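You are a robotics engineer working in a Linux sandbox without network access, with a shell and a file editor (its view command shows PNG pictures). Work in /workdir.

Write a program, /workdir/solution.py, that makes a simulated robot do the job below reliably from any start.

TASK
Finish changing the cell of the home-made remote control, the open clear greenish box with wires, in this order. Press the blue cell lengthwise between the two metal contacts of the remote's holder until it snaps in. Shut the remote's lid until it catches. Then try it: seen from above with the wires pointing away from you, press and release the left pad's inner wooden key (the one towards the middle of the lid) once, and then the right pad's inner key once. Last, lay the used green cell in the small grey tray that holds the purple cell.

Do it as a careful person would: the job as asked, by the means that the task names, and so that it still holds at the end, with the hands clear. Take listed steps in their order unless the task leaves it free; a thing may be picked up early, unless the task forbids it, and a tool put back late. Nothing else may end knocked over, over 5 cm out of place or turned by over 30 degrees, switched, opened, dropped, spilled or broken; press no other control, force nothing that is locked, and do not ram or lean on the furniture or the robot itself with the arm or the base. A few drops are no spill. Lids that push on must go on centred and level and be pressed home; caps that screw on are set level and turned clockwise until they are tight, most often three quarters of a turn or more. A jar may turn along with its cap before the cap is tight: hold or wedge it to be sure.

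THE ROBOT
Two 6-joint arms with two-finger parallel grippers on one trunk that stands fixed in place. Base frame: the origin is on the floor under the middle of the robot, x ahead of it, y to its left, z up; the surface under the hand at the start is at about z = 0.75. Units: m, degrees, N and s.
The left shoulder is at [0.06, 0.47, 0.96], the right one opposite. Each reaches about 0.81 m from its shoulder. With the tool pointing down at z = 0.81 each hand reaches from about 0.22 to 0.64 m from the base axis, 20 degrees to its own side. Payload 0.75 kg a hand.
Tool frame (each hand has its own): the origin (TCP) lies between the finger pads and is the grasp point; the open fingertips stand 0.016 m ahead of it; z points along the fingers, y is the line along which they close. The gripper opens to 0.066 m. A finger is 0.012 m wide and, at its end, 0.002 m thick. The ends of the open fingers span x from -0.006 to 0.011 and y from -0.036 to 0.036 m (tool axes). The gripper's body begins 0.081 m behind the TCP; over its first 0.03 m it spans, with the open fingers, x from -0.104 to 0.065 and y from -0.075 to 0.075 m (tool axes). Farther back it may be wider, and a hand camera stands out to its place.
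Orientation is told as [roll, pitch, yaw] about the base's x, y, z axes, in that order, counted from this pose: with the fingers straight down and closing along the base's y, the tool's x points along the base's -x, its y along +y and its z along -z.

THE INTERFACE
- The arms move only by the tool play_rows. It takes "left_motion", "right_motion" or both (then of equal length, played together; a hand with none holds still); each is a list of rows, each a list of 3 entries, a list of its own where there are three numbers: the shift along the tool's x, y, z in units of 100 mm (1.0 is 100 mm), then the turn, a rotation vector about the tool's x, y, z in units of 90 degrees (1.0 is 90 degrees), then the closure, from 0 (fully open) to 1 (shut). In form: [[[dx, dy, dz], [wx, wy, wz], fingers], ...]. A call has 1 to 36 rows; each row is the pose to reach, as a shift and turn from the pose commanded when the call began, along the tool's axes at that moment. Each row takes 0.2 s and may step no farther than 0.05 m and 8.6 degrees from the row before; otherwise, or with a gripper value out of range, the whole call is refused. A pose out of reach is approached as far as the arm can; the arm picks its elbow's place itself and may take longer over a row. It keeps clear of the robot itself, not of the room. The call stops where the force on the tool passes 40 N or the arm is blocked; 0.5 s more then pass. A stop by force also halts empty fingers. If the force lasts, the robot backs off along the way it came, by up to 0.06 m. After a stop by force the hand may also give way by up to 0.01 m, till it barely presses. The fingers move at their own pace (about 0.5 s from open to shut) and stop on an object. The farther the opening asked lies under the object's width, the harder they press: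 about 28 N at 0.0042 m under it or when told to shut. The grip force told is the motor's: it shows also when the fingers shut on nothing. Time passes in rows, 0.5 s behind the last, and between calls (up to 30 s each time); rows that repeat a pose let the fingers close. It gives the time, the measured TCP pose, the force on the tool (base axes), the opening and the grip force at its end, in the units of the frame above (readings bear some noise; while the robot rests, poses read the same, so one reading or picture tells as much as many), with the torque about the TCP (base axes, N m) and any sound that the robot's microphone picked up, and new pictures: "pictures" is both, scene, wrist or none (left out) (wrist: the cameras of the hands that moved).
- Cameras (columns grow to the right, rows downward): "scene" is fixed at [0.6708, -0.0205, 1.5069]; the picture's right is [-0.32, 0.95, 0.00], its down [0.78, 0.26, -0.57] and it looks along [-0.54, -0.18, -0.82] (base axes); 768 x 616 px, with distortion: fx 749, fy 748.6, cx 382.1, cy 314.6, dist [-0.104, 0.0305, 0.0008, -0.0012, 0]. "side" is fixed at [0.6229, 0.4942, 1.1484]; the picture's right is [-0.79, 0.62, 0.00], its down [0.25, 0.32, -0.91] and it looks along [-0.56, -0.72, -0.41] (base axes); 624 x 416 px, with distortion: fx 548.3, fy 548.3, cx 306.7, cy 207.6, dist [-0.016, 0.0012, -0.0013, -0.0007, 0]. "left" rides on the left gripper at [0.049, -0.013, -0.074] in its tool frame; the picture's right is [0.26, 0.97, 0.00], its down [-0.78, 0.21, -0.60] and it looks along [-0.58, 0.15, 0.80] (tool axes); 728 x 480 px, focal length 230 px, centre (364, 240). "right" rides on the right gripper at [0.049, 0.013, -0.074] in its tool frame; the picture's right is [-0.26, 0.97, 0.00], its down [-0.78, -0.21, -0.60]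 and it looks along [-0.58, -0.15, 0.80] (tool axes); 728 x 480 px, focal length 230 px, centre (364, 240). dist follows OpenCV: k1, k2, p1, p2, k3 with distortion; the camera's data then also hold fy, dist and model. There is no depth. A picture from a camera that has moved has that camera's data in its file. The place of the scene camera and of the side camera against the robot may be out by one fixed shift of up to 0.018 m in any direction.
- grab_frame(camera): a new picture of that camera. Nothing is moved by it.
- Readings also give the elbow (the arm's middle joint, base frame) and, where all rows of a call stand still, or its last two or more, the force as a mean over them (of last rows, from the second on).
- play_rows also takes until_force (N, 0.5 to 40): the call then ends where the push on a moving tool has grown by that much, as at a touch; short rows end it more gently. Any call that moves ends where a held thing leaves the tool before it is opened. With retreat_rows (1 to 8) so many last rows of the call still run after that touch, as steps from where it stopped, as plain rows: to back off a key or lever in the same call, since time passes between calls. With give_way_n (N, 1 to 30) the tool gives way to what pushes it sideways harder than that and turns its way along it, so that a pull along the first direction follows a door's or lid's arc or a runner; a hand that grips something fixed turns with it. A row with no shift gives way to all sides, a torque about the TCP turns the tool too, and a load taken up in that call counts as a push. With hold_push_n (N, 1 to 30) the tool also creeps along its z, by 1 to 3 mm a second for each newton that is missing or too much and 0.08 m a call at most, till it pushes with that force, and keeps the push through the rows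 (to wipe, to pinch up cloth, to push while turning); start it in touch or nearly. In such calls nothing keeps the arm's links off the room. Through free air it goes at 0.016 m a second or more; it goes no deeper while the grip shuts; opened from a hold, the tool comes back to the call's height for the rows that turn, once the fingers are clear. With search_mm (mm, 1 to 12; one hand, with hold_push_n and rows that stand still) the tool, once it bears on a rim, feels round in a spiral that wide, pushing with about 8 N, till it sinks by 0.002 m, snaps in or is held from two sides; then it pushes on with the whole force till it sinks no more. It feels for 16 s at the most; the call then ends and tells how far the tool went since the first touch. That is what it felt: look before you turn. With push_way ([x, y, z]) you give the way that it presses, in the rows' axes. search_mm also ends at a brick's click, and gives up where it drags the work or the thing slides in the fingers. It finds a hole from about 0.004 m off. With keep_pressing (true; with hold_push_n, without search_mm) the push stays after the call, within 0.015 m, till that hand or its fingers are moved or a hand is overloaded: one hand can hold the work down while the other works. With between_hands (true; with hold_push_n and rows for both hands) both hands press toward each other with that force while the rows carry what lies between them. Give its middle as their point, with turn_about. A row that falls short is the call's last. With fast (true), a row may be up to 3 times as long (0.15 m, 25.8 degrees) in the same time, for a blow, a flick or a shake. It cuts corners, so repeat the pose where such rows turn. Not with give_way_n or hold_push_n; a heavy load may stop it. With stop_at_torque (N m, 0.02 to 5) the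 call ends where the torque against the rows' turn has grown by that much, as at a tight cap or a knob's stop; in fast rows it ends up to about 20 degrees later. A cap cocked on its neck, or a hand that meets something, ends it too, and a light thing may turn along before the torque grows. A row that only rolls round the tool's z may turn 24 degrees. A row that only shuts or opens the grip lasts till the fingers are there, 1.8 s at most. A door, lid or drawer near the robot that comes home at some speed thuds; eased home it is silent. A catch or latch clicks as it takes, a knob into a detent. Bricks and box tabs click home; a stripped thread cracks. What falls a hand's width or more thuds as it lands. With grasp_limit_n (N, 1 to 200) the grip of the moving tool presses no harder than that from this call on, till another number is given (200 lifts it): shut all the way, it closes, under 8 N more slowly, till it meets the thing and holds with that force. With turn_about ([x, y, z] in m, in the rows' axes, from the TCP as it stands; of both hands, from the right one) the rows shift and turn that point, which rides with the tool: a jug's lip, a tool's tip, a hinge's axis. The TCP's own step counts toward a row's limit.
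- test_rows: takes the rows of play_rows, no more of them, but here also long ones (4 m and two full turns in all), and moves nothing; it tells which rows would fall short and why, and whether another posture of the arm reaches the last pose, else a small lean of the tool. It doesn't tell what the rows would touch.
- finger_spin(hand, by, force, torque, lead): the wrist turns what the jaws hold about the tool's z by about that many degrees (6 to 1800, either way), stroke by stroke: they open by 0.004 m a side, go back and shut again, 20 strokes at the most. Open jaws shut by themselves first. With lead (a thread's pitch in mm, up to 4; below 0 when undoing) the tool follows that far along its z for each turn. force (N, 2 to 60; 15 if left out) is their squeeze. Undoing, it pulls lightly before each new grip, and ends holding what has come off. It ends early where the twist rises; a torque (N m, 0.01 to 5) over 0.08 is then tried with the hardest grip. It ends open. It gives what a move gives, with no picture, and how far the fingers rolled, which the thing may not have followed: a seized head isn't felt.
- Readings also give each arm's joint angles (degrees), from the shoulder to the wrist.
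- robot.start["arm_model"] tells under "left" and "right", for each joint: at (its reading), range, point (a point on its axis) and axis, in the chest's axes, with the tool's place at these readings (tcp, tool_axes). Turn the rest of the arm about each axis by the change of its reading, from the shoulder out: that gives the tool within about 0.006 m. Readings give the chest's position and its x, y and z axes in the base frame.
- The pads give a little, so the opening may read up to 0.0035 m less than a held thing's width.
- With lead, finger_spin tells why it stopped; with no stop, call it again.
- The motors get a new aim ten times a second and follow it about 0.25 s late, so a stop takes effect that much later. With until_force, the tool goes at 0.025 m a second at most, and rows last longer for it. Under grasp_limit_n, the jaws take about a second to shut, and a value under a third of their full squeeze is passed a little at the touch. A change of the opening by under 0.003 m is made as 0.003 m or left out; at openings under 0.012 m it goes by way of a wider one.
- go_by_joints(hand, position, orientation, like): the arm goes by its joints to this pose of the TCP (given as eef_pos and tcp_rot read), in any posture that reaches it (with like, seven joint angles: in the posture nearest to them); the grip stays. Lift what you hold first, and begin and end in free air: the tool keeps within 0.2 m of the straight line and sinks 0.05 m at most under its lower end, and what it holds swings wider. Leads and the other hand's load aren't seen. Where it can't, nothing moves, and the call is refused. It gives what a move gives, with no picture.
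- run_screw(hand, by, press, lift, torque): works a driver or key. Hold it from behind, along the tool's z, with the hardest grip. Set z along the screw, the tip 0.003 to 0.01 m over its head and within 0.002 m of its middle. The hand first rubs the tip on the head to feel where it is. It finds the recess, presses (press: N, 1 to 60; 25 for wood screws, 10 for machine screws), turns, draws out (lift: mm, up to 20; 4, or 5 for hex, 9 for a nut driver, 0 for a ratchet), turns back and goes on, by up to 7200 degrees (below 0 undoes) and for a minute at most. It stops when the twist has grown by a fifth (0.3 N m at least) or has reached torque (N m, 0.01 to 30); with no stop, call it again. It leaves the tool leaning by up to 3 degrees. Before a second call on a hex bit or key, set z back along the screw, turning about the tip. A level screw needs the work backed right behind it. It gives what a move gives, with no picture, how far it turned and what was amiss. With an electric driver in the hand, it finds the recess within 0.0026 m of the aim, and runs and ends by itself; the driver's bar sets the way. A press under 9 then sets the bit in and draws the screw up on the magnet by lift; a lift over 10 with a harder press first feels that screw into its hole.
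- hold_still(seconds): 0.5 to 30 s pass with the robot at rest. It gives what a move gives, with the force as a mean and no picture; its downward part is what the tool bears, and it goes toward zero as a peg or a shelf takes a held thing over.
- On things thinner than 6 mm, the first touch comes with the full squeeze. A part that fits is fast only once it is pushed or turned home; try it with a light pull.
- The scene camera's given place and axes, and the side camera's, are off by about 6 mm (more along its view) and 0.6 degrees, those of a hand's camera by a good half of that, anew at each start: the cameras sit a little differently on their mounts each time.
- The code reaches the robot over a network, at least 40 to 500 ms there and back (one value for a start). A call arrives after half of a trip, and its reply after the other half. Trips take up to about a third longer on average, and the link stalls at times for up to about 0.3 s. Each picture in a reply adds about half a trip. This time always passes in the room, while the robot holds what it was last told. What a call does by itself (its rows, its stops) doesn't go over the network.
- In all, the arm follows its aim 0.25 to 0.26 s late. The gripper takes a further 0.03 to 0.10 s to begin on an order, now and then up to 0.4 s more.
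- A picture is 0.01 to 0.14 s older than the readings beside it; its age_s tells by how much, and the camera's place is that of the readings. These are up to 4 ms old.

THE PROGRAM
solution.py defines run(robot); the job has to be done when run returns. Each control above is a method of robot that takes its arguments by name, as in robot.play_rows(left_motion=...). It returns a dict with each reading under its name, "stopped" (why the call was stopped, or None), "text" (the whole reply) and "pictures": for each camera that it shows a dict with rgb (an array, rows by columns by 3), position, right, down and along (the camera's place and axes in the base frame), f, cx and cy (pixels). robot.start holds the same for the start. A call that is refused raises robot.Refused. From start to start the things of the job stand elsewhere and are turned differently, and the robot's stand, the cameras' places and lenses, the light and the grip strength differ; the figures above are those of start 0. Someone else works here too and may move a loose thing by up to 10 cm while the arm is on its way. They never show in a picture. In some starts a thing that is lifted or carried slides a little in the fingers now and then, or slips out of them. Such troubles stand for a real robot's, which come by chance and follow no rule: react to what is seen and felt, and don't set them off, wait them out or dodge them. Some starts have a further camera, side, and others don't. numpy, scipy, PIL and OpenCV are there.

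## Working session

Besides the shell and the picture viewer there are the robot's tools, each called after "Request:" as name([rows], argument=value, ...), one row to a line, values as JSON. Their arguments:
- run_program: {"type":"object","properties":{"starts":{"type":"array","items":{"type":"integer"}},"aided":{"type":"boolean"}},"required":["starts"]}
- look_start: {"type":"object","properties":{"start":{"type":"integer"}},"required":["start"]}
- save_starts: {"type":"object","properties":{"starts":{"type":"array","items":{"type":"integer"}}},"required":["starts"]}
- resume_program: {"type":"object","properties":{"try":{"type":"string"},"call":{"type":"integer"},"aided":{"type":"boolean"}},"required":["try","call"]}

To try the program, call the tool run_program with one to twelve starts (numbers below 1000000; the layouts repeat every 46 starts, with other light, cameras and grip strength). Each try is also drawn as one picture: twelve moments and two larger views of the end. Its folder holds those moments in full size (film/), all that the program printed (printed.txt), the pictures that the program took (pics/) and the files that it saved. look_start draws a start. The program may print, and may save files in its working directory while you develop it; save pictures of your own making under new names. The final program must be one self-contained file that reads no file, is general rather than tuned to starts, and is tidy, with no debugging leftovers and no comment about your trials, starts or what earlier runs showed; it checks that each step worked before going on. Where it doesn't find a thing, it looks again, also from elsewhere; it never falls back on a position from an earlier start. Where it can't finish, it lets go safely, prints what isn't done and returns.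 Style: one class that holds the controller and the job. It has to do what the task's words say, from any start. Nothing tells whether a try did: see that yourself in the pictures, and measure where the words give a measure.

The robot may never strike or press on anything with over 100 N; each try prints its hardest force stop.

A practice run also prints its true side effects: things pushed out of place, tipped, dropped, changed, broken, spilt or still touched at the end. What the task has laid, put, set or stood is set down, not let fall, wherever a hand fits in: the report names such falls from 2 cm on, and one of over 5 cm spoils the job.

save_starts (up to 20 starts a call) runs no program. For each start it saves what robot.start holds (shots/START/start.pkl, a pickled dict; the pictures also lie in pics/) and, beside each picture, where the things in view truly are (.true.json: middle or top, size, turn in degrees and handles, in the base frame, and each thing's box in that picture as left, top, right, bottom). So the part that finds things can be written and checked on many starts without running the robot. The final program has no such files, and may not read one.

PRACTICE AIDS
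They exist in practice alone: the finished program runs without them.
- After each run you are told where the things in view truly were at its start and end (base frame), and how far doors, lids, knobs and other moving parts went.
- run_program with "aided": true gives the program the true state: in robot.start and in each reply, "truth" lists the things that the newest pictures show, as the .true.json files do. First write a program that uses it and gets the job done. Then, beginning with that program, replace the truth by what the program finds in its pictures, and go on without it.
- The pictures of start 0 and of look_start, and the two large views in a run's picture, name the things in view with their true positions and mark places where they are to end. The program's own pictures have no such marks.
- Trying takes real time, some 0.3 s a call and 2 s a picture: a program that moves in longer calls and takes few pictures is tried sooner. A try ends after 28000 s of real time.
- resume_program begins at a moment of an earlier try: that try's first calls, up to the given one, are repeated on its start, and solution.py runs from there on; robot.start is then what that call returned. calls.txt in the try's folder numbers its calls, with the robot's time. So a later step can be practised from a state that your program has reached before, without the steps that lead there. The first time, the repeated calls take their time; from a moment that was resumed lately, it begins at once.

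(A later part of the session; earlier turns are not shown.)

View /workdir/v/a.png

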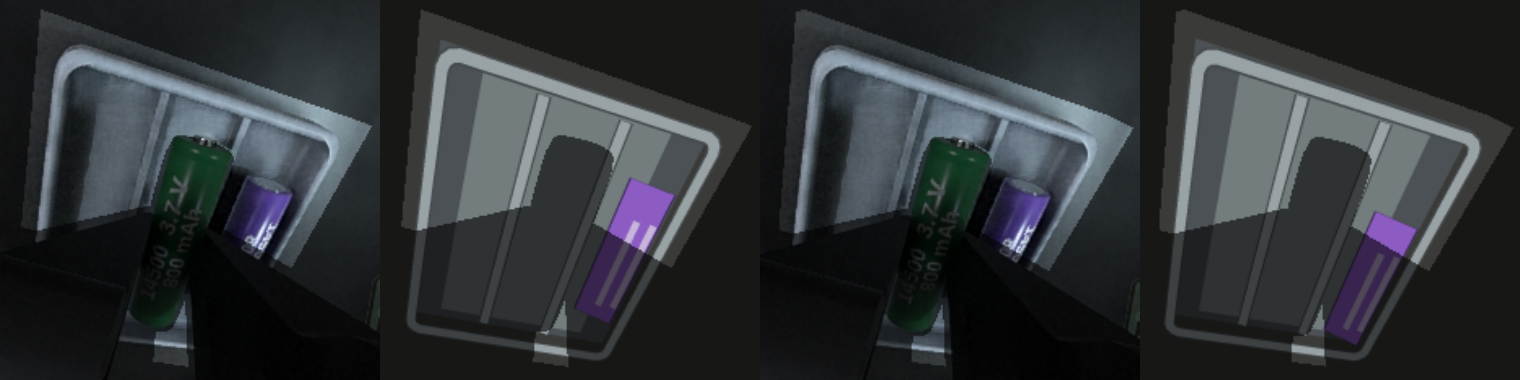

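```bash
cd /workdir; wc -l src/*; cat build.sh
```

```text
   56 src/10_geometry.py
   90 src/20_pictures.py
   60 src/25_fingers.py
  113 src/30_cells.py
  184 src/35_align.py
   51 src/37_models.py
   81 src/38_models.py
  137 src/40_arm.py
   86 src/50_plan.py
  736 src/60_job.py
 1594 total
#!/bin/bash
cd /workdir; cat src/*.py > lib.py; if [ -n "$1" ]; then cat lib.py "$@" > solution.py; else cp lib.py solution.py; fi; python -m py_compile solution.py
```

```bash
cd /workdir; sed -n 1,420p src/60_job.py
```

```text
# ---------------------------------------------------------------- the controller and the job

NAMES = {'remote': 'the remote', 'tray': 'the tray', 'blue': 'the blue cell', 'green': 'the green cell'}
OUTLOOKS = ((0.36, 0.13, 0), (0.5, 0.14, 0), (0.42, 0.2, 150), (0.34, 0.03, -80))
TRIES = 9


class CellChange:
    """Changes the remote's cell. A step that meets a setback raises RuntimeError and is begun anew."""

    def __init__(self, robot):
        self.robot = robot
        self.arms = []
        start = robot.start
        for name in HANDS:
            model = start['arm_model'][name]
            shoulder, elbow, wrist, tcp = (np.array(model['point'] + [model['tcp']]) + start['chest position'])[[1, 3, 5, 7]]
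            mount = inv(view_of(start['pictures'][name]).pose) @ tool_pose(start[name + '_eef_pos'], start[name + '_tcp_rot'])
            self.arms.append(SimpleNamespace(
                name=name, side=np.sign(shoulder[1]), shoulder=shoulder, upper=norm(elbow - shoulder), fore=norm(wrist - elbow),
                hand=norm(tcp - wrist), closure=0.0, told_mount=mount, mount=mount, parked=False, held=None,
                lag=np.radians([[-0.15, 0.4, 0.1, -0.3, -0.2, -0.1], [0.15, 2.8, 0.8, 0.3, 0.2, 0.1]])))
        self.outlooks = [(camera, None) for camera in ('scene', 'side') if camera in start['pictures']]
        self.outlooks += [(arm, tool_pose((x, y * arm.side, 0.97), (0, 0, yaw * arm.side)))
                          for x, y, yaw in OUTLOOKS for arm in self.arms]
        self.next_outlook = {name: cycle(self.outlooks) for name in NAMES}
        self.places, self.rests, self.missing = {}, {}, set(NAMES)
        self.lid, self.loaded, self.heard = LID_OPEN, False, ''
        self.read(start)

    # ------------------------------------------------------------ moving

    def read(self, reply):
        for arm in self.arms:
            arm.at = tool_pose(reply[arm.name + '_eef_pos'], reply[arm.name + '_tcp_rot'])
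            arm.opening, arm.joints = reply[arm.name + '_opening'], list(reply[arm.name + '_joint angles'])
        self.heard += reply.get('heard') or ''
        return reply

    def take_over(self, arm):
        """Makes the commanded pose, from which rows are counted, a known one."""
        arm.aim = arm.at
        angles = Rotation.from_matrix(arm.at[:3, :3] @ DOWN).as_euler('xyz', degrees=True)
        self.read(self.robot.go_by_joints(hand=arm.name, position=arm.at[:3, 3].tolist(), orientation=angles.tolist(),
                                          like=arm.joints))

    def play(self, arm, aims, gap=None):
        """Commands these poses one after the other, with the fingers gap apart; gives why that was stopped, if it was."""
        if gap is not None:
            arm.closure = float(np.clip(1 - gap / OPEN_GAP, 0, 1))
        aims, arm.parked = list(aims), False
        while aims:
            rows, last, back = [], arm.aim, inv(arm.aim)
            while aims and len(rows) < 36 and norm(rotvec(back @ last)) < 2.8:
                step = inv(last) @ aims[0]
                parts = np.ceil(max(norm(step[:3, 3]) / 0.045, norm(rotvec(step)) / 0.14))
                last = aims.pop(0) if parts <= 1 else last @ rigid(step[:3, 3] / parts, rotvec(step) / parts)
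                row = back @ last
                rows.append([(row[:3, 3] * 10).tolist(), (rotvec(row) * 2 / np.pi).tolist(), arm.closure])
            arm.aim = last
            reply = self.read(self.robot.play_rows(**{arm.name + '_motion': rows}, pictures='none'))
            if reply['stopped'] or any('out of reach' in key for key in reply):
                self.take_over(arm)
            if reply['stopped'] and (arm.held or 'left the tool' not in reply['stopped']):
                return reply['stopped']
        return None

    def move(self, arm, *goals, pace=0.03, gap=None):
        self.follow(arm, way_through(arm, arm.at, goals, pace), gap)

    def follow(self, arm, poses, gap=None, second_try=False):
        """Takes the tool through the poses and learns from where it lands how far its joints lag.

        Near full stretch the joints' friction alone can read as the limit force, so there a stopped move is taken up once more.
        """
        aims, travel = aims_for(arm, poses)
        stopped = self.play(arm, [pose_of(arm, q) for q in aims + aims[-1:]], gap)
        if stopped and 'force' in stopped and stretch(arm, arm.at) > 0.9 and not second_try:
            reached = np.argmin([norm(joints_of(arm, pose) - joints_of(arm, arm.at)) for pose in poses])
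            return self.follow(arm, way_between(arm, arm.at, poses[reached], 0.005) + poses[reached + 1:], gap, True)
        if stopped:
            raise RuntimeError(f'the {arm.name} arm was stopped ({stopped})')
        ways = (travel < 0).astype(int), np.arange(6)
        miss = joints_of(arm, arm.at) - joints_of(arm, arm.aim) - arm.lag[ways]
        arm.lag[ways] += 0.5 * np.clip(miss - miss[2] * INWARD, -0.01, 0.01) * (np.abs(travel) > 0.01)

    def set_gap(self, arm, gap):
        self.play(arm, [arm.aim] * 3, gap)

    def rise(self, arm, height):
        """Draws the hand back along its fingers till their tips are this high over the table."""
        missing = TABLE + height - carry(arm.at, TIP)[2]
        if missing > 0.006:
            goal = arm.at @ rigid((0, 0, missing / arm.at[2, 2]))
            self.move(arm, leaned(arm, goal, max(EASY_STRETCH, stretch(arm, arm.at) - 0.4 * missing)), pace=0.012)

    def park(self, arm):
        if not arm.parked:
            self.rise(arm, HOVER)
            self.move(arm, tool_pose((0.3, 0.42 * arm.side, 1.0), (0, 0, 0)), pace=0.04, gap=OPEN_GAP)
            arm.parked = True

    def travel(self, arm, goal, gap=None):
        """Goes to a pose clear of the remote's lid, with the other arm out of the way; a held cell is watched on the way."""
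        for other in self.arms:
            if other is not arm:
                self.park(other)
        self.rise(arm, CARRY_HEIGHT if arm.held else min(HOVER, carry(goal, TIP)[2] - TABLE))
        goals = route(arm, goal, max(gap or 0, arm.opening), self.obstacles(), self.lid_middle())
        if not arm.held:
            return self.move(arm, *goals, gap=gap)
        poses = way_through(arm, arm.at, goals, 0.018)
        for first in range(0, len(poses), 6):
            if first:
                self.look(arm)
            self.move(arm, *poses[first:first + 6], pace=0.02)

    def lid_middle(self):
        return carry(self.places.get('remote', np.eye(4)), lid_point(self.lid, 0.04, 0))

    def obstacles(self):
        if 'remote' not in self.places:
            return PLATFORM
        return np.vstack([PLATFORM, carry(self.places['remote'], np.vstack([BOX_POINTS, carry(lid_pose(self.lid), LID_POINTS)]))])

    def approach(self, arm, name, goal, lifts, tolerance, gap=None):
        """Closes in on a thing by stages and looks again at each; goal(lift) is the tool's pose by its latest place.

        The tolerance is along the tool's axes.
        """
        stage = 0
        for _ in range(len(lifts) + 7):
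            span = stretch(arm, goal(0))
            if stage == 0:
                span -= len(lifts) * STRETCH_STEP
                self.travel(arm, leaned(arm, goal(lifts[0]), span, span), gap)
            else:
                self.follow(arm, fine_way(arm, arm.at, goal(lifts[stage]), span, 0.008))
            self.track(arm, name)
            miss = carry(inv(arm.at) @ goal(lifts[stage]), TIP) - TIP
            if norm(miss) > 0.01 + lifts[stage] / 4:
                stage = 0
            elif stage + 1 < len(lifts):
                stage += 1
            elif all(np.abs(miss) < tolerance):
                return
            else:
                tolerance = 1.4 * tolerance
        raise RuntimeError(f'the hand did not settle at {NAMES[name]}')

    def push(self, arm, contact, force):
        """Goes on to the pose contact, presses the remote with a force and comes back in one call; gives what was heard."""
        down = fine_way(arm, arm.at, contact, stretch(arm, arm.at), 0.004)
        bottom = joints_of(arm, down[-1])
        back = joint_way(arm, bottom, joints_of(arm, arm.at) - 0.02 * SHOULDER, 0.008)
        aims, turn = aims_for(arm, down + back)[0], len(aims_for(arm, down)[0])
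        give = give_of(arm, bottom, -force * self.places['remote'][:3, 2])
        aims[turn:turn] = [aims[turn - 1] + share * give for share in (0.25, 0.5, 0.75, 1, 1, 1, 0.5)]
        earlier = len(self.heard)
        if self.play(arm, [pose_of(arm, q) for q in aims + aims[-1:]]):
            self.move(arm, back[-1], pace=0.008)
        return self.heard[earlier:]

    # ------------------------------------------------------------ looking

    def grab(self, camera):
        return view_of(self.robot.grab_frame(camera=camera)['pictures'][camera])

    def look(self, arm):
        """A picture of the hand's camera; it also tells how a held cell lies in the fingers now."""
        view = arm.view = self.grab(arm.name)
        arm.at = view.tool = view.pose @ arm.told_mount
        view.pose = view.tool @ inv(arm.mount)
        mask_fingers(view, arm.mount, arm.opening)
        if arm.held:
            self.check_grip(arm, view)
            mask_out(view, cell_outline(view, arm.mount @ arm.held.cell)[0])
        return view

    def calibrate(self, arm):
        """Finds how the camera sits on the hand by looking at the fingers against a wall."""
        gaps = (OPEN_GAP, 0.03)
        for pitch, yaw in ((-55, 0), (-65, 35), (-45, -25)):
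            self.move(arm, tool_pose((0.45, 0.3 * arm.side, 1.05), (0, pitch, yaw * arm.side)), pace=0.04)
            views = []
            for gap in gaps:
                self.set_gap(arm, gap)
                views.append(self.grab(arm.name))
            mount, share = fit_mount(views, gaps, arm.told_mount)
            if share > 0.75:
                arm.mount = mount
                return

    def find(self, view, name):
        """Seeks a thing in a picture, first where it was; notes its place and tells whether it was found."""
        known = None if name in self.missing else self.places[name]
        place = self.find_cell(view, name, known) if name in HUES else self.find_model(view, name, known)
        if place is not None:
            self.places[name] = place
            self.missing.discard(name)
        return place is not None

    def find_cell(self, view, colour, known):
        if known is None:
            return next(iter(cells_in(view, colour)), None)
        level = level_cell(known[:3, 3], known[:3, 0] * (1, 1, 0))
        place, share, visible = fit_cell([view], colour, level, (0.004, 0.004, 0.007, 0.06, 0.1))
        if share < 0.75 or visible < 0.3:
            others = [other for other in cells_in(view, colour) if norm(other[:3, 3] - known[:3, 3]) < 0.15]
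            if others:
                place = others[0]
            elif share < 0.3 or visible < 0.3 or not has_colour(view, place, colour):
                return None
        return level_cell(place[:3, 3], place[:3, 0] * np.sign(place[:3, 0] @ known[:3, 0]))

    def find_model(self, view, name, known):
        def rated(place, score):
            if name == 'tray':
                score += 0.17 if has_colour(view, place @ rigid(PURPLE_AT), 'purple') else -0.17
                score -= max(0, norm(place[:2, 2]) - 0.1)
            return place, score * (abs(place[2, 3] - TABLE) < 0.06 and place[2, 2] > 0.7)

        models = TRAYS if name == 'tray' else [remote_model(self.lid)]
        if name == 'remote' and self.lid > LID_AJAR:
            view = without_cell(view, 'blue')
        near = [] if known is None else [
            rated(*align(view, model, known, [0.006] * 3 + [0.03] * 3, (0.003, 0.0015, 0.0007))) for model in models]
        found = [(place, score + 0.1) for place, score in near]
        if not any(score > 0.55 for _, score in near):
            guesses = [] if known is None else [rigid(shift) @ known for shift in lattice([-16, 0, 16], [-16, 0, 16], [0])]
            found += [search(view, model, guesses, rated) for model in models]
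        place, score = max(found, key=lambda one: one[1])
        return place if score > 0.48 else None

    def track(self, arm, name):
        if not self.find(self.look(arm), name):
            self.missing.add(name)
            raise RuntimeError(f'{NAMES[name]} is not where it was')
        return self.places[name]

    def survey(self, name):
        """Seeks a thing from one outlook after another, going on where the last search for it left off."""
        for camera, pose in islice(self.next_outlook[name], len(self.outlooks)):
            if pose is None:
                for arm in self.arms:
                    self.park(arm)
            else:
                self.travel(camera, reachable(camera, pose), OPEN_GAP)
            if self.find(self.grab(camera) if pose is None else self.look(camera), name):
                return
        raise RuntimeError(f'{NAMES[name]} was not found')

    def handiest(self, name, points, across=(1, 0, 0)):
        """The arm that works most easily at these points of a thing, and the side for its camera: across or opposite."""
        def cost(choice):
            arm, side = choice
            poses = [self.places[name] @ tip_at(point, side) for point in points]
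            turn = norm(rotvec(inv(arm.at) @ poses[0]))
            return max(strain(arm, pose) + stretch(arm, pose) for pose in poses) + 0.1 * arm.parked + 0.03 * turn

        return min(((arm, np.multiply(sign, across)) for arm in self.arms for sign in (1, -1)), key=cost)

    def hover(self, arm, name, across):
        """Looks at a thing from above, with the camera on the side across."""
        point = (*(self.places[name][:2, 3] + 0.015 * across[:2]), TABLE + HOVER)
        self.travel(arm, reachable(arm, tip_at(point, across)), OPEN_GAP)
        return self.track(arm, name)

    def inspect(self, name):
        """Finds a thing if its place is not known, and takes a close look at it, past the lid; gives the arm that looked."""
        if name in self.missing:
            self.survey(name)
        for _ in range(3):
            arm, side = self.handiest(name, [(0, 0, 0)])
            before = self.places[name]
            across = before[:3, :3] @ side
            if name == 'blue':
                away = (before[:3, 3] - self.lid_middle()) * (1, 1, 0)
                across = unit(away) if norm(away) < 0.11 else across
            if norm(self.hover(arm, name, across)[:3, 3] - before[:3, 3]) < 0.045:
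                break
        self.next_outlook[name] = cycle(self.outlooks)
        return arm

    def find_plus_end(self, arm):
        """Lets the blue cell's x axis point to its plus end; looks from more sides while that is in doubt."""
        across, lead = arm.at[:3, 0], groove_lead(arm.view, self.places['blue'])
        for turn in (0.9, -0.9, 2.0, -2.0):
            if abs(lead) < 0.1:
                place = self.hover(arm, 'blue', carry(rigid(turn=(0, 0, turn)), across))
                lead += groove_lead(arm.view, place)
        self.places['blue'] = self.places['blue'] @ rigid(turn=(0, 0, np.pi * (lead < 0)))

    # ------------------------------------------------------------ handling a cell

    def check_grip(self, arm, view):
        """Makes sure that the cell is still held well, and measures how it lies between the fingers."""
        held = arm.held
        if not 0.009 < arm.opening < 0.0145:
            self.give_up_cell(arm)
            raise RuntimeError(f'{NAMES[held.colour]} has left the fingers')
        cell, share, _ = fit_cell([view], held.colour, view.tool @ held.taken, (0.003, 0.0007, 0.0015, 0.06, 0.01))
        if share < 0.7:
            cell, share, _ = fit_cell([view], held.colour, view.tool @ held.cell, (0.008, 0.0007, 0.004, 0.2, 0.01),
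                                      (16, 12, 8, 5, 3, 2))
            held.taken = inv(view.tool) @ cell if share > 0.7 else held.taken
        if share > 0.5:
            held.cell = inv(view.tool) @ cell
        slide = inv(held.first) @ held.cell
        if held.firm and (share < 0.35 or abs(slide[2, 0]) > 0.2 or slide[2, 3] < -0.004):
            held.firm = False
            raise RuntimeError(f'{NAMES[held.colour]} has slid in the fingers')

    def give_up_cell(self, arm):
        place = arm.at @ arm.held.cell
        self.places[arm.held.colour], arm.held = level_cell(place[:3, 3], place[:3, 0]), None

    def awkwardness(self, places, gap, grips=GRIPS):
        """For each arm and each grip, how awkward it is on a cell at the best of these places."""
        obstacles = self.obstacles()
        return np.array([[min(easiest_roll(arm, place, grip, gap, obstacles)[0] for place in places) for grip in grips]
                         for arm in self.arms])

    def pick_gap(self, colour):
        """How far the fingers open for a cell: less where it lies in the remote."""
        inside = colour == 'blue' and all(np.abs((inv(self.places['remote']) @ self.places[colour])[:2, 3]) < mm(50, 38))
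        return BERTHS['remote'].gap if inside else PICK_GAP

    def pick(self, colour, costs):
        """Takes a cell with the arm and the grip that cost least; gives the arm.

        For a cell that lies in the remote the hand steers by the remote, which shows better.
        """
        index, choice = np.unravel_index(costs.argmin(), costs.shape)
        arm, grip, planned, gap = self.arms[index], GRIPS[choice], self.places[colour], self.pick_gap(colour)
        roll = easiest_roll(arm, planned, grip, gap, self.obstacles())[1]
        guide, within = colour, np.eye(4)
        if gap < PICK_GAP:
            guide, within, grip = 'remote', self.measure_cell(self.inspect('remote')), rigid(mm(0, 0, 1.5)) @ grip

        def goal(lift):
            place = self.places[guide] @ within
            if norm(place[:3, 3] - planned[:3, 3]) > 0.045 or place[:3, 0] @ planned[:3, 0] < 0.9:
                raise RuntimeError(f'{NAMES[colour]} has moved')
            return leaned(arm, holding(place, rigid((0, 0, lift)) @ grip, roll))

        self.approach(arm, guide, goal, (0.1, 0.05, 0.02, 0), mm(6, 3, 2.2) if guide == colour else mm(4, 1.5, 1.5), gap)
        cell = inv(arm.view.tool) @ self.places[guide] @ within
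        cell = level_cell(cell[:3, 3] * (1, 0, 1), cell[:3, 0] * (1, 0, 1), (0, 0, -1))
        self.set_gap(arm, 0)
        arm.held = SimpleNamespace(colour=colour, cell=cell, taken=cell, first=cell, firm=True)
        if guide == colour:
            self.rests[colour] = self.draw_from_under_lid(arm) @ self.places[colour]
        elif not self.comes_free(arm):
            self.leave_in_remote(arm)
            raise RuntimeError('the cell sticks in the holder')
        self.rise(arm, CARRY_HEIGHT)
        self.look(arm)
        return arm

    def draw_from_under_lid(self, arm):
        """Carries the held cell low over the table till the open lid no longer hangs over it; gives that shift."""
        remote = self.places['remote']
        x, y, _ = carry(inv(remote) @ arm.at @ arm.held.cell, lattice(range(-24, 25, 8), [0], [0])).T
        depths = y[(abs(x) < 0.062) & (y < HINGE[1]) & (self.lid == LID_OPEN)] + LID_SHADOW
        shift = rigid(-depths.max(initial=0) * remote[:3, 1])
        if depths.max(initial=0) > 0.003:
            self.move(arm, rigid((0, 0, 0.006)) @ shift @ arm.at, pace=0.008)
        return shift

    def comes_free(self, arm):
        """Lifts the hand a little out of the remote; if that comes along, it is set down again. Tells whether it stayed."""
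        start, place = arm.at, self.places['remote']
        self.move(arm, leaned(arm, start @ rigid((0, 0, -0.013)), stretch(arm, start)), pace=0.004)
        self.places['remote'] = rigid((0, 0, 0.005)) @ place
        if self.find(self.look(arm), 'remote') and carry(inv(place) @ self.places['remote'], SEAT)[2] < SEAT[2] + 0.005:
            return True
        self.places['remote'] = place
        self.move(arm, start, pace=0.004)
        return False

    def leave_in_remote(self, arm):
        """Lets go of the cell. Fingers that jam between the walls round it shut again and try a little higher."""
        self.give_up_cell(arm)
        for _ in range(5):
            self.set_gap(arm, LOOSE_GAP)
            if self.comes_free(arm):
                break
            self.set_gap(arm, 0)
            self.move(arm, leaned(arm, arm.at @ rigid((0, 0, -0.003)), stretch(arm, arm.at)), pace=0.004)
        self.set_gap(arm, LOOSE_GAP)
        self.rise(arm, 0.05)

    def let_go(self, arm, gap):
        self.give_up_cell(arm)
        self.set_gap(arm, gap)
        self.move(arm, leaned(arm, arm.at @ rigid((0, 0, -0.008)), stretch(arm, arm.at)), pace=0.004)
        self.rise(arm, 0.05)

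    def lower(self, arm, name, shift=np.eye(4)):
        """Brings the held cell to its berth in the remote or the tray, shifted so in its own frame."""
        berth, obstacles, grip = BERTHS[name], self.obstacles(), inv(arm.held.cell)
        (cost, roll), target = min(((easiest_roll(arm, self.places[name] @ place, grip, berth.gap, obstacles), place @ shift)
                                    for place in berth.places), key=lambda one: one[0])
        spare = max(0, berth.floor - fingertips(holding(target, grip, roll), arm.opening)[:, 2].min())

        def goal(lift):
            aside = rigid(np.multiply(berth.lead, lift > 0.02) + np.array([0, 0, spare]))
            pose = self.places[name] @ aside @ holding(target, rigid((0, 0, lift)) @ inv(arm.held.cell), roll)
            if lift < 0.02 and strain(arm, pose) > cost + 25:
                raise RuntimeError(f'{NAMES[name]} has moved out of reach for this grip')
            return leaned(arm, pose, about=arm.held.cell[:3, 3])

        self.approach(arm, name, goal, berth.lifts, berth.tolerance)

    def insert(self, arm):
        """Feels for a contact with the dipped end of the held cell, then levels the cell and leaves it between the contacts.

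        The end nearer to the shoulder is dipped, so that levelling takes the arm outward.
        """
```

```bash
cd /workdir; sed -n 420,740p src/60_job.py
```

```text
        """
        higher = 0.0
        for _ in range(5):
            way = np.sign(carry(inv(self.places['remote']), arm.shoulder)[0])
            self.lower(arm, 'remote', rigid((-way * 0.005, 0, higher), (0, way * DIP, 0)))
            grip = arm.held.cell
            cell = met = self.feel_for_contact(arm, grip, way)
            past = way * (met[0, 3] - SEAT[0])
            if not -0.0033 < past < 0.006:
                higher -= 0.0013 * np.sign(past)
                continue
            for _ in range(3):
                cell = self.shift_cell(arm, grip, way * 0.0025, LAID_HEIGHT, cell[2, 0] + way * 0.015)
                if abs(cell[2, 0]) < 0.06 and cell[2, 3] < met[2, 3] - 0.0015:
                    break
            if cell[2, 3] < LAID_HEIGHT + 0.0045 and abs(cell[0, 3] - met[0, 3]) < 0.0025:
                return self.leave_in_remote(arm)
        raise RuntimeError('the blue cell did not go between the contacts')

    def feel_for_contact(self, arm, grip, way):
        """Swings the held cell along the holder by steps till the remote stops it or goes along; gives its pose there."""
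        cell = first = inv(self.places['remote']) @ arm.at @ grip
        step = gained = 0.0035
        while gained > 0.4 * step and way * (cell[0, 3] - SEAT[0]) < 0.006:
            before, cell = cell, self.shift_cell(arm, grip, way * step, first[2, 3], -way * step / arm.hand)
            gained = way * (cell[0, 3] - before[0, 3])
        return cell

    def shift_cell(self, arm, grip, slide, height, turn):
        """Slides the held cell along the holder, lowers it to a height and turns it; gives its new pose in the remote."""
        hand = inv(self.places['remote']) @ arm.at
        middle = carry(hand, grip[:3, 3])
        goal = rigid((slide, 0.6 * (SEAT[1] - middle[1]), 0)) @ turned(hand, (0, turn, 0), middle)
        drop = min(middle[2] - height, fingertips(goal, arm.opening)[:, 2].min() - TIP_FLOOR)
        goal = self.places['remote'] @ rigid((0, 0, -drop)) @ goal
        span = np.clip(stretch(arm, goal), stretch(arm, arm.at), FULL_STRETCH)
        self.follow(arm, fine_way(arm, arm.at, goal, span, 0.0015, np.inf))
        return inv(self.track(arm, 'remote')) @ arm.at @ grip

    def free_spot(self, view, level, arms):
        """A bare place on the table that these arms reach well."""
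        points, seen, taken = bare_table(view, level)
        room = cKDTree(np.vstack([points[taken | ~seen], self.obstacles()])[:, :2]).query(points[:, :2])[0]
        far = np.max([norm(points[:, :2] - arm.shoulder[:2], axis=1) for arm in arms], axis=0)
        cost = (np.maximum(0, 0.055 - room) / 0.01) ** 2 + (np.maximum(0, far - 0.54) / 0.03) ** 2
        cost += (np.maximum(0, 0.3 - points[:, 0]) / 0.02) ** 2 + norm(points - view.pose[:3, 3], axis=1)
        return points[cost.argmin()]

    def set_down(self, arm, place):
        """Lays the held cell on the table."""
        grip = inv(arm.held.cell if arm.held.firm else arm.held.first)
        roll = easiest_roll(arm, place, grip, PICK_GAP, self.obstacles())[1]
        above, near, down = (reachable(arm, rigid((0, 0, lift)) @ holding(place, grip, roll), MOST_STRETCH)
                             for lift in (CARRY_HEIGHT, 0.012, -0.003))
        self.travel(arm, above)
        self.look(arm)
        self.move(arm, near, pace=0.008)
        self.play(arm, [pose_of(arm, q) for q in aims_for(arm, way_between(arm, arm.at, down, 0.003) + [down])[0]])
        self.let_go(arm, PICK_GAP)

    def fetch(self, colour, name):
        """Takes up a cell with a grip that suits its berth too; where none does, it is laid down in between. Gives the arm."""
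        berths = [self.places[name] @ place for place in BERTHS[name].places]
        here = self.awkwardness([self.places[colour]], self.pick_gap(colour))
        there = self.awkwardness(berths, BERTHS[name].gap)
        if (here + there).min() > here.min() + there.min() + 2.5:
            first, second = self.arms[here.min(1).argmin()], self.arms[there.min(1).argmin()]
            for arm in self.arms:
                self.park(arm)
            spot = self.free_spot(self.grab('scene'), TABLE, (first, second))
            swing = np.subtract(*(np.arctan2(*(point - second.shoulder)[1::-1]) for point in (spot, berths[0][:3, 3])))
            spot = level_cell((*spot[:2], self.places[colour][2, 3]), carry(rigid(turn=(0, 0, swing)), berths[0][:3, 0] * (1, 1, 0)))
            self.set_down(self.pick(colour, here + self.awkwardness([spot], PICK_GAP)), spot)
            here = self.awkwardness([self.places[colour]], PICK_GAP)
        return self.pick(colour, here + there)

    def cell_in(self, arm, colour, name):
        """The cell's pose in the frame of the remote or the tray, both taken from the hand's last picture."""
        if not self.find(arm.view, colour):
            self.missing.add(colour)
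            self.loaded &= colour != 'blue'
            raise RuntimeError(f'{NAMES[colour]} is not in {NAMES[name]}')
        return inv(self.places[name]) @ self.places[colour]

    # ------------------------------------------------------------ making room

    def clear_leads(self, name):
        """Looks at the remote or the tray and takes off the leads that lie in the way; gives the arm that looked."""
        for left in range(3, -1, -1):
            arm = self.inspect(name)
            crossings = leads_over(arm.view, self.places[name], CLEARINGS[name].ridges)
            if len(crossings) < 2 or not left:
                return arm
            self.pull_lead(name, crossings)

    def pull_lead(self, name, crossings):
        """Pinches a lead between its crossings and leaves it beside the thing."""
        clearing = CLEARINGS[name]
        middle = (crossings.min(0) + crossings.max(0)) / 2
        way = unit(middle - clearing.source)
        across = np.cross((0, 0, 1), way)
        spread = np.ptp(crossings @ across)
        gap = min(spread + 0.022, clearing.gap)
        grip = (middle - clearing.inward * spread * way) * (1, 1, 0) + (0, 0, clearing.height)
        arm, side = self.handiest(name, [grip, grip + 0.06 * way], across)

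        def goal(lift, out=0.0):
            pose = leaned(arm, self.places[name] @ tip_at(grip + out * way + (0, 0, lift), side))
            low = fingertips(inv(self.places[name]) @ pose, gap)[:, 2].min()
            return rigid((clearing.height + lift - low) * self.places[name][:3, 2]) @ pose

        self.approach(arm, name, goal, (0.06, 0.03, 0.012, 0), mm(4, 4, 1), gap)
        self.set_gap(arm, 0)
        self.move(arm, goal(0.012), goal(0.012, 0.06), goal(0.004, 0.065), pace=0.006)
        self.set_gap(arm, 0.02)
        self.rise(arm, HOVER)

    def uncover_cell(self):
        """Looks at the blue cell, and draws the remote forward while its lid is in the way; gives the arm that looked."""
        for left in range(2, -1, -1):
            arm, cell = self.inspect('blue'), self.places['blue']
            under = self.pick_gap('blue') == PICK_GAP and norm((cell[:3, 3] - self.lid_middle())[:2]) < 0.07
            if not (left and under and self.awkwardness([cell], PICK_GAP).min() > 3):
                return arm
            arm, side = self.handiest('remote', [SEAT])

            def goal(lift, ahead=0.0):
                return leaned(arm, self.places['remote'] @ tip_at(SEAT + (0, ahead, lift - 0.003), side))

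            self.approach(arm, 'remote', goal, (0.06, 0.03, 0.012, 0), mm(5, 3, 2), 0)
            self.move(arm, goal(0, 0.035), goal(0, 0.03), pace=0.004)
            self.rise(arm, HOVER)
            self.inspect('remote')

    # ------------------------------------------------------------ the steps of the job

    def load_cell(self):
        arm = self.clear_leads('remote')
        if not self.loaded:
            self.find_plus_end(self.uncover_cell())
            arm = self.fetch('blue', 'remote')
            self.insert(arm)
            self.loaded = True
        for force in (12, 17, 22, 27, None):
            if 'snap' in self.heard:
                return
            cell = self.measure_cell(arm)
            if not (on_holder(cell) and force):
                break
            arm = self.press_cell(cell, force)
        if not on_holder(cell) or cell[2, 3] > SEAT[2] + 0.0013:
            self.loaded = False
            raise RuntimeError('the blue cell did not snap in' if on_holder(cell) else 'the blue cell lies askew on the holder')

    def measure_cell(self, arm):
        """The blue cell's pose in the remote, from two pictures taken side by side."""
        views, side = [], (np.sign(self.places['remote'][:3, 0] @ arm.at[:3, 0]), 0, 0)
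        for aside in mm(4, 54):
            pose = self.places['remote'] @ frame(SEAT + (0, aside, 0), (0, 0, -1), side) @ rigid(-IN_SIGHT)
            self.travel(arm, leaned(arm, pose, EASY_STRETCH, about=IN_SIGHT), 0 if views else 0.025)
            place = self.track(arm, 'remote')
            views.append(SimpleNamespace(**{**vars(arm.view), 'pose': inv(place) @ arm.view.pose}))
            if len(views) == 1:
                cell = self.cell_in(arm, 'blue', 'remote')
        sight = cell[:3, 3] - views[0].pose[:3, 3]
        cell[:3, 3] += sight * (SEAT[2] + 0.004 - cell[2, 3]) / sight[2]
        return fit_cell(views, 'blue', cell, (0.003, 0.003, 0.006, 0.2, 0.05))[0]

    def press_cell(self, cell, force):
        """Presses the cell down with the fingers a little apart, towards its raised end; gives the arm."""
        raised = np.clip(cell[2, 0] * np.sign(cell[0, 0]) * 0.2, -0.014, 0.014)
        seat = rigid(SEAT + (raised, 0, 0))
        grips = [rigid((0, 0, GRIP_DEPTH + 0.006)) @ grip for grip in GRIPS if abs(carry(grip, TIP)[0]) < 0.005]
        costs = self.awkwardness([self.places['remote'] @ seat], PRESS_GAP, grips)
        costs += [[0.5 * arm.parked + 0.1 * norm(rotvec(inv(arm.at) @ self.places['remote'] @ grip)) for grip in grips] for arm in self.arms]
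        index, choice = np.unravel_index(costs.argmin(), costs.shape)
        arm, grip = self.arms[index], grips[choice]
        roll = easiest_roll(arm, self.places['remote'] @ seat, grip, PRESS_GAP, self.obstacles())[1]

        def goal(lift):
            return leaned(arm, self.places['remote'] @ rigid((0, 0, lift)) @ holding(seat, grip, roll), PRESS_STRETCH)

        self.approach(arm, 'remote', goal, (0.035, 0.022, 0.013), mm(4, 1.5, 4), PRESS_GAP)
        self.push(arm, goal(0), force)
        return arm

    def shut_lid(self):
        if self.lid == LID_OPEN:
            self.clear_leads('remote')
        else:
            self.inspect('remote')
        arm, side = self.handiest('remote', [lid_point(LID_OPEN, 0.06, 0.01), CATCH])
        if self.lid == LID_OPEN:
            self.raise_lid(arm, side)
        if self.lid > 0.1:
            self.swing_lid(arm, side)
        for force in (10, 16, 22):
            heard = self.press(arm, side, CATCH, force)
            self.lid = 0.0
            if 'click' in heard:
                self.rise(arm, 0.06)
                self.track(arm, 'remote')
                return
        raise RuntimeError('the lid did not catch')

    def raise_lid(self, arm, side):
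        """Stands the lid up between both fingers, since a push from behind would only slide the light remote along."""
        end = self.places['remote'] @ lid_pose(np.radians(80)) @ tip_at(HINGE + mm(2, 36, 3), side, (0, -1, 0))
        hand = inv(self.places['remote']) @ leaned(arm, end, PRESS_STRETCH)
        forward = hand[:3, 1] * np.sign(hand[1, 1])

        def straddle(angle, lift=0.0):
            inner, outer = lid_point(angle, 0.036, 0.002), lid_point(angle, LID_DEPTH, LID_THICKNESS)
            gap = (inner - outer) @ forward
            point = inner - gap / 2 * forward - lift * hand[:3, 2] + 0.008 * hand[0, 2] * np.array([1, 0, 0])
            return leaned(arm, self.places['remote'] @ tip_at(point, hand[:3, 0], hand[:3, 2])), max(gap, LID_THICKNESS) + 0.002

        self.approach(arm, 'remote', lambda lift: straddle(LID_OPEN, lift)[0], (0.065, 0.035, 0), mm(4, 5, 5), 0.052)
        for angle in np.linspace(LID_OPEN, np.arctan2(-hand[2, 2], -hand[1, 2]), 6):
            pose, gap = straddle(angle)
            self.move(arm, pose, pace=0.004, gap=gap)
        self.lid = np.radians(95)
        self.set_gap(arm, 0.035)
        self.rise(arm, HOVER)

    def swing_lid(self, arm, side):
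        """Pushes the lid along its arc with the shut fingers."""
        def behind(angle, lift=0.0):
            point = lid_point(np.radians(angle), 0.06, 0.01) + (0, 0, lift)
            return leaned(arm, self.places['remote'] @ tip_at(point, side), PRESS_STRETCH)

        start = self.track(arm, 'remote')
        self.move(arm, behind(135, 0.055), gap=0)
        self.move(arm, behind(135), pace=0.012)
        for first, last in ((125, 75), (68, 45), (38, 14)):
            self.move(arm, *(behind(angle) for angle in np.linspace(first, last, 5)), pace=0.006)
            self.lid = np.radians(last)
            if norm(self.track(arm, 'remote')[:3, 3] - start[:3, 3]) > 0.02:
                self.lid = LID_OPEN
                raise RuntimeError('the remote slid along instead of shutting')
        self.lid = np.radians(5)

    def press(self, arm, side, point, force):
        """Presses a point of the lid with the shut fingers and releases it; gives what was heard."""
        def goal(lift):
            place = self.places['remote']
            pose = leaned(arm, place @ tip_at(point + (0, 0, lift), side), PRESS_STRETCH)
            corners = fingertips(pose, 0)
            weights = np.exp(-(corners - corners[0]) @ place[:3, 2] / 0.001)
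            return rigid(carry(pose, TIP) - weights @ corners / weights.sum()) @ pose

        self.approach(arm, 'remote', goal, (0.04, 0.022, 0.011), mm(2.5, 2.5, 5), 0)
        return self.push(arm, goal(0), force)

    def try_key(self, pad):
        if 'remote' in self.missing:
            self.inspect('remote')
        arm, side = self.handiest('remote', list(INNER_KEYS.values()))
        for force in (8, 12, 16):
            if 'click' in self.press(arm, side, INNER_KEYS[pad], force):
                return
        raise RuntimeError('the key did not click')

    def store_cell(self):
        self.clear_leads('tray')
        self.inspect('green')
        arm = self.fetch('green', 'tray')
        self.lower(arm, 'tray')
        self.let_go(arm, LOOSE_GAP)
        self.set_gap(arm, OPEN_GAP)
        self.track(arm, 'tray')
        if any(np.abs(self.cell_in(arm, 'green', 'tray')[:3, 3]) > mm(18, 30, 19)):
            raise RuntimeError('the green cell does not lie in the tray')

    def prepare(self):
        for arm in self.arms:
            self.take_over(arm)
            self.calibrate(arm)
            self.park(arm)

    def recover(self):
        """Lays down what is still held and lifts the hands."""
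        for arm in self.arms:
            if arm.held and arm.opening > 0.009:
                self.set_down(arm, self.rests[arm.held.colour])
            arm.held = None
            self.rise(arm, HOVER)

    def attempt(self, step):
        """Tries a step several times; gives the last setback if it never worked."""
        for again in range(TRIES):
            try:
                if again:
                    self.recover()
                return step()
            except (RuntimeError, ValueError, LookupError, cv2.error, self.robot.Refused) as error:
                setback = str(error)
                print(f'Setback: {setback}.')
        return setback

    def run(self):
        steps = [('get the arms ready', self.prepare),
                 ('press the blue cell into the holder', self.load_cell),
                 ('shut the lid', self.shut_lid),
                 ("press the left pad's inner key", lambda: self.try_key('left')),
                 ("press the right pad's inner key", lambda: self.try_key('right')),
                 ('lay the green cell in the tray', self.store_cell)]
        while steps and self.attempt(steps[0][1]) is None:
            steps.pop(0)
        self.attempt(self.recover)
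        for arm in self.arms:
            self.attempt(lambda: self.park(arm))
        print('Not done: ' + '; '.join(name for name, _ in steps) + '.' if steps else 'The job is done.')


def run(robot):
    CellChange(robot).run()
```

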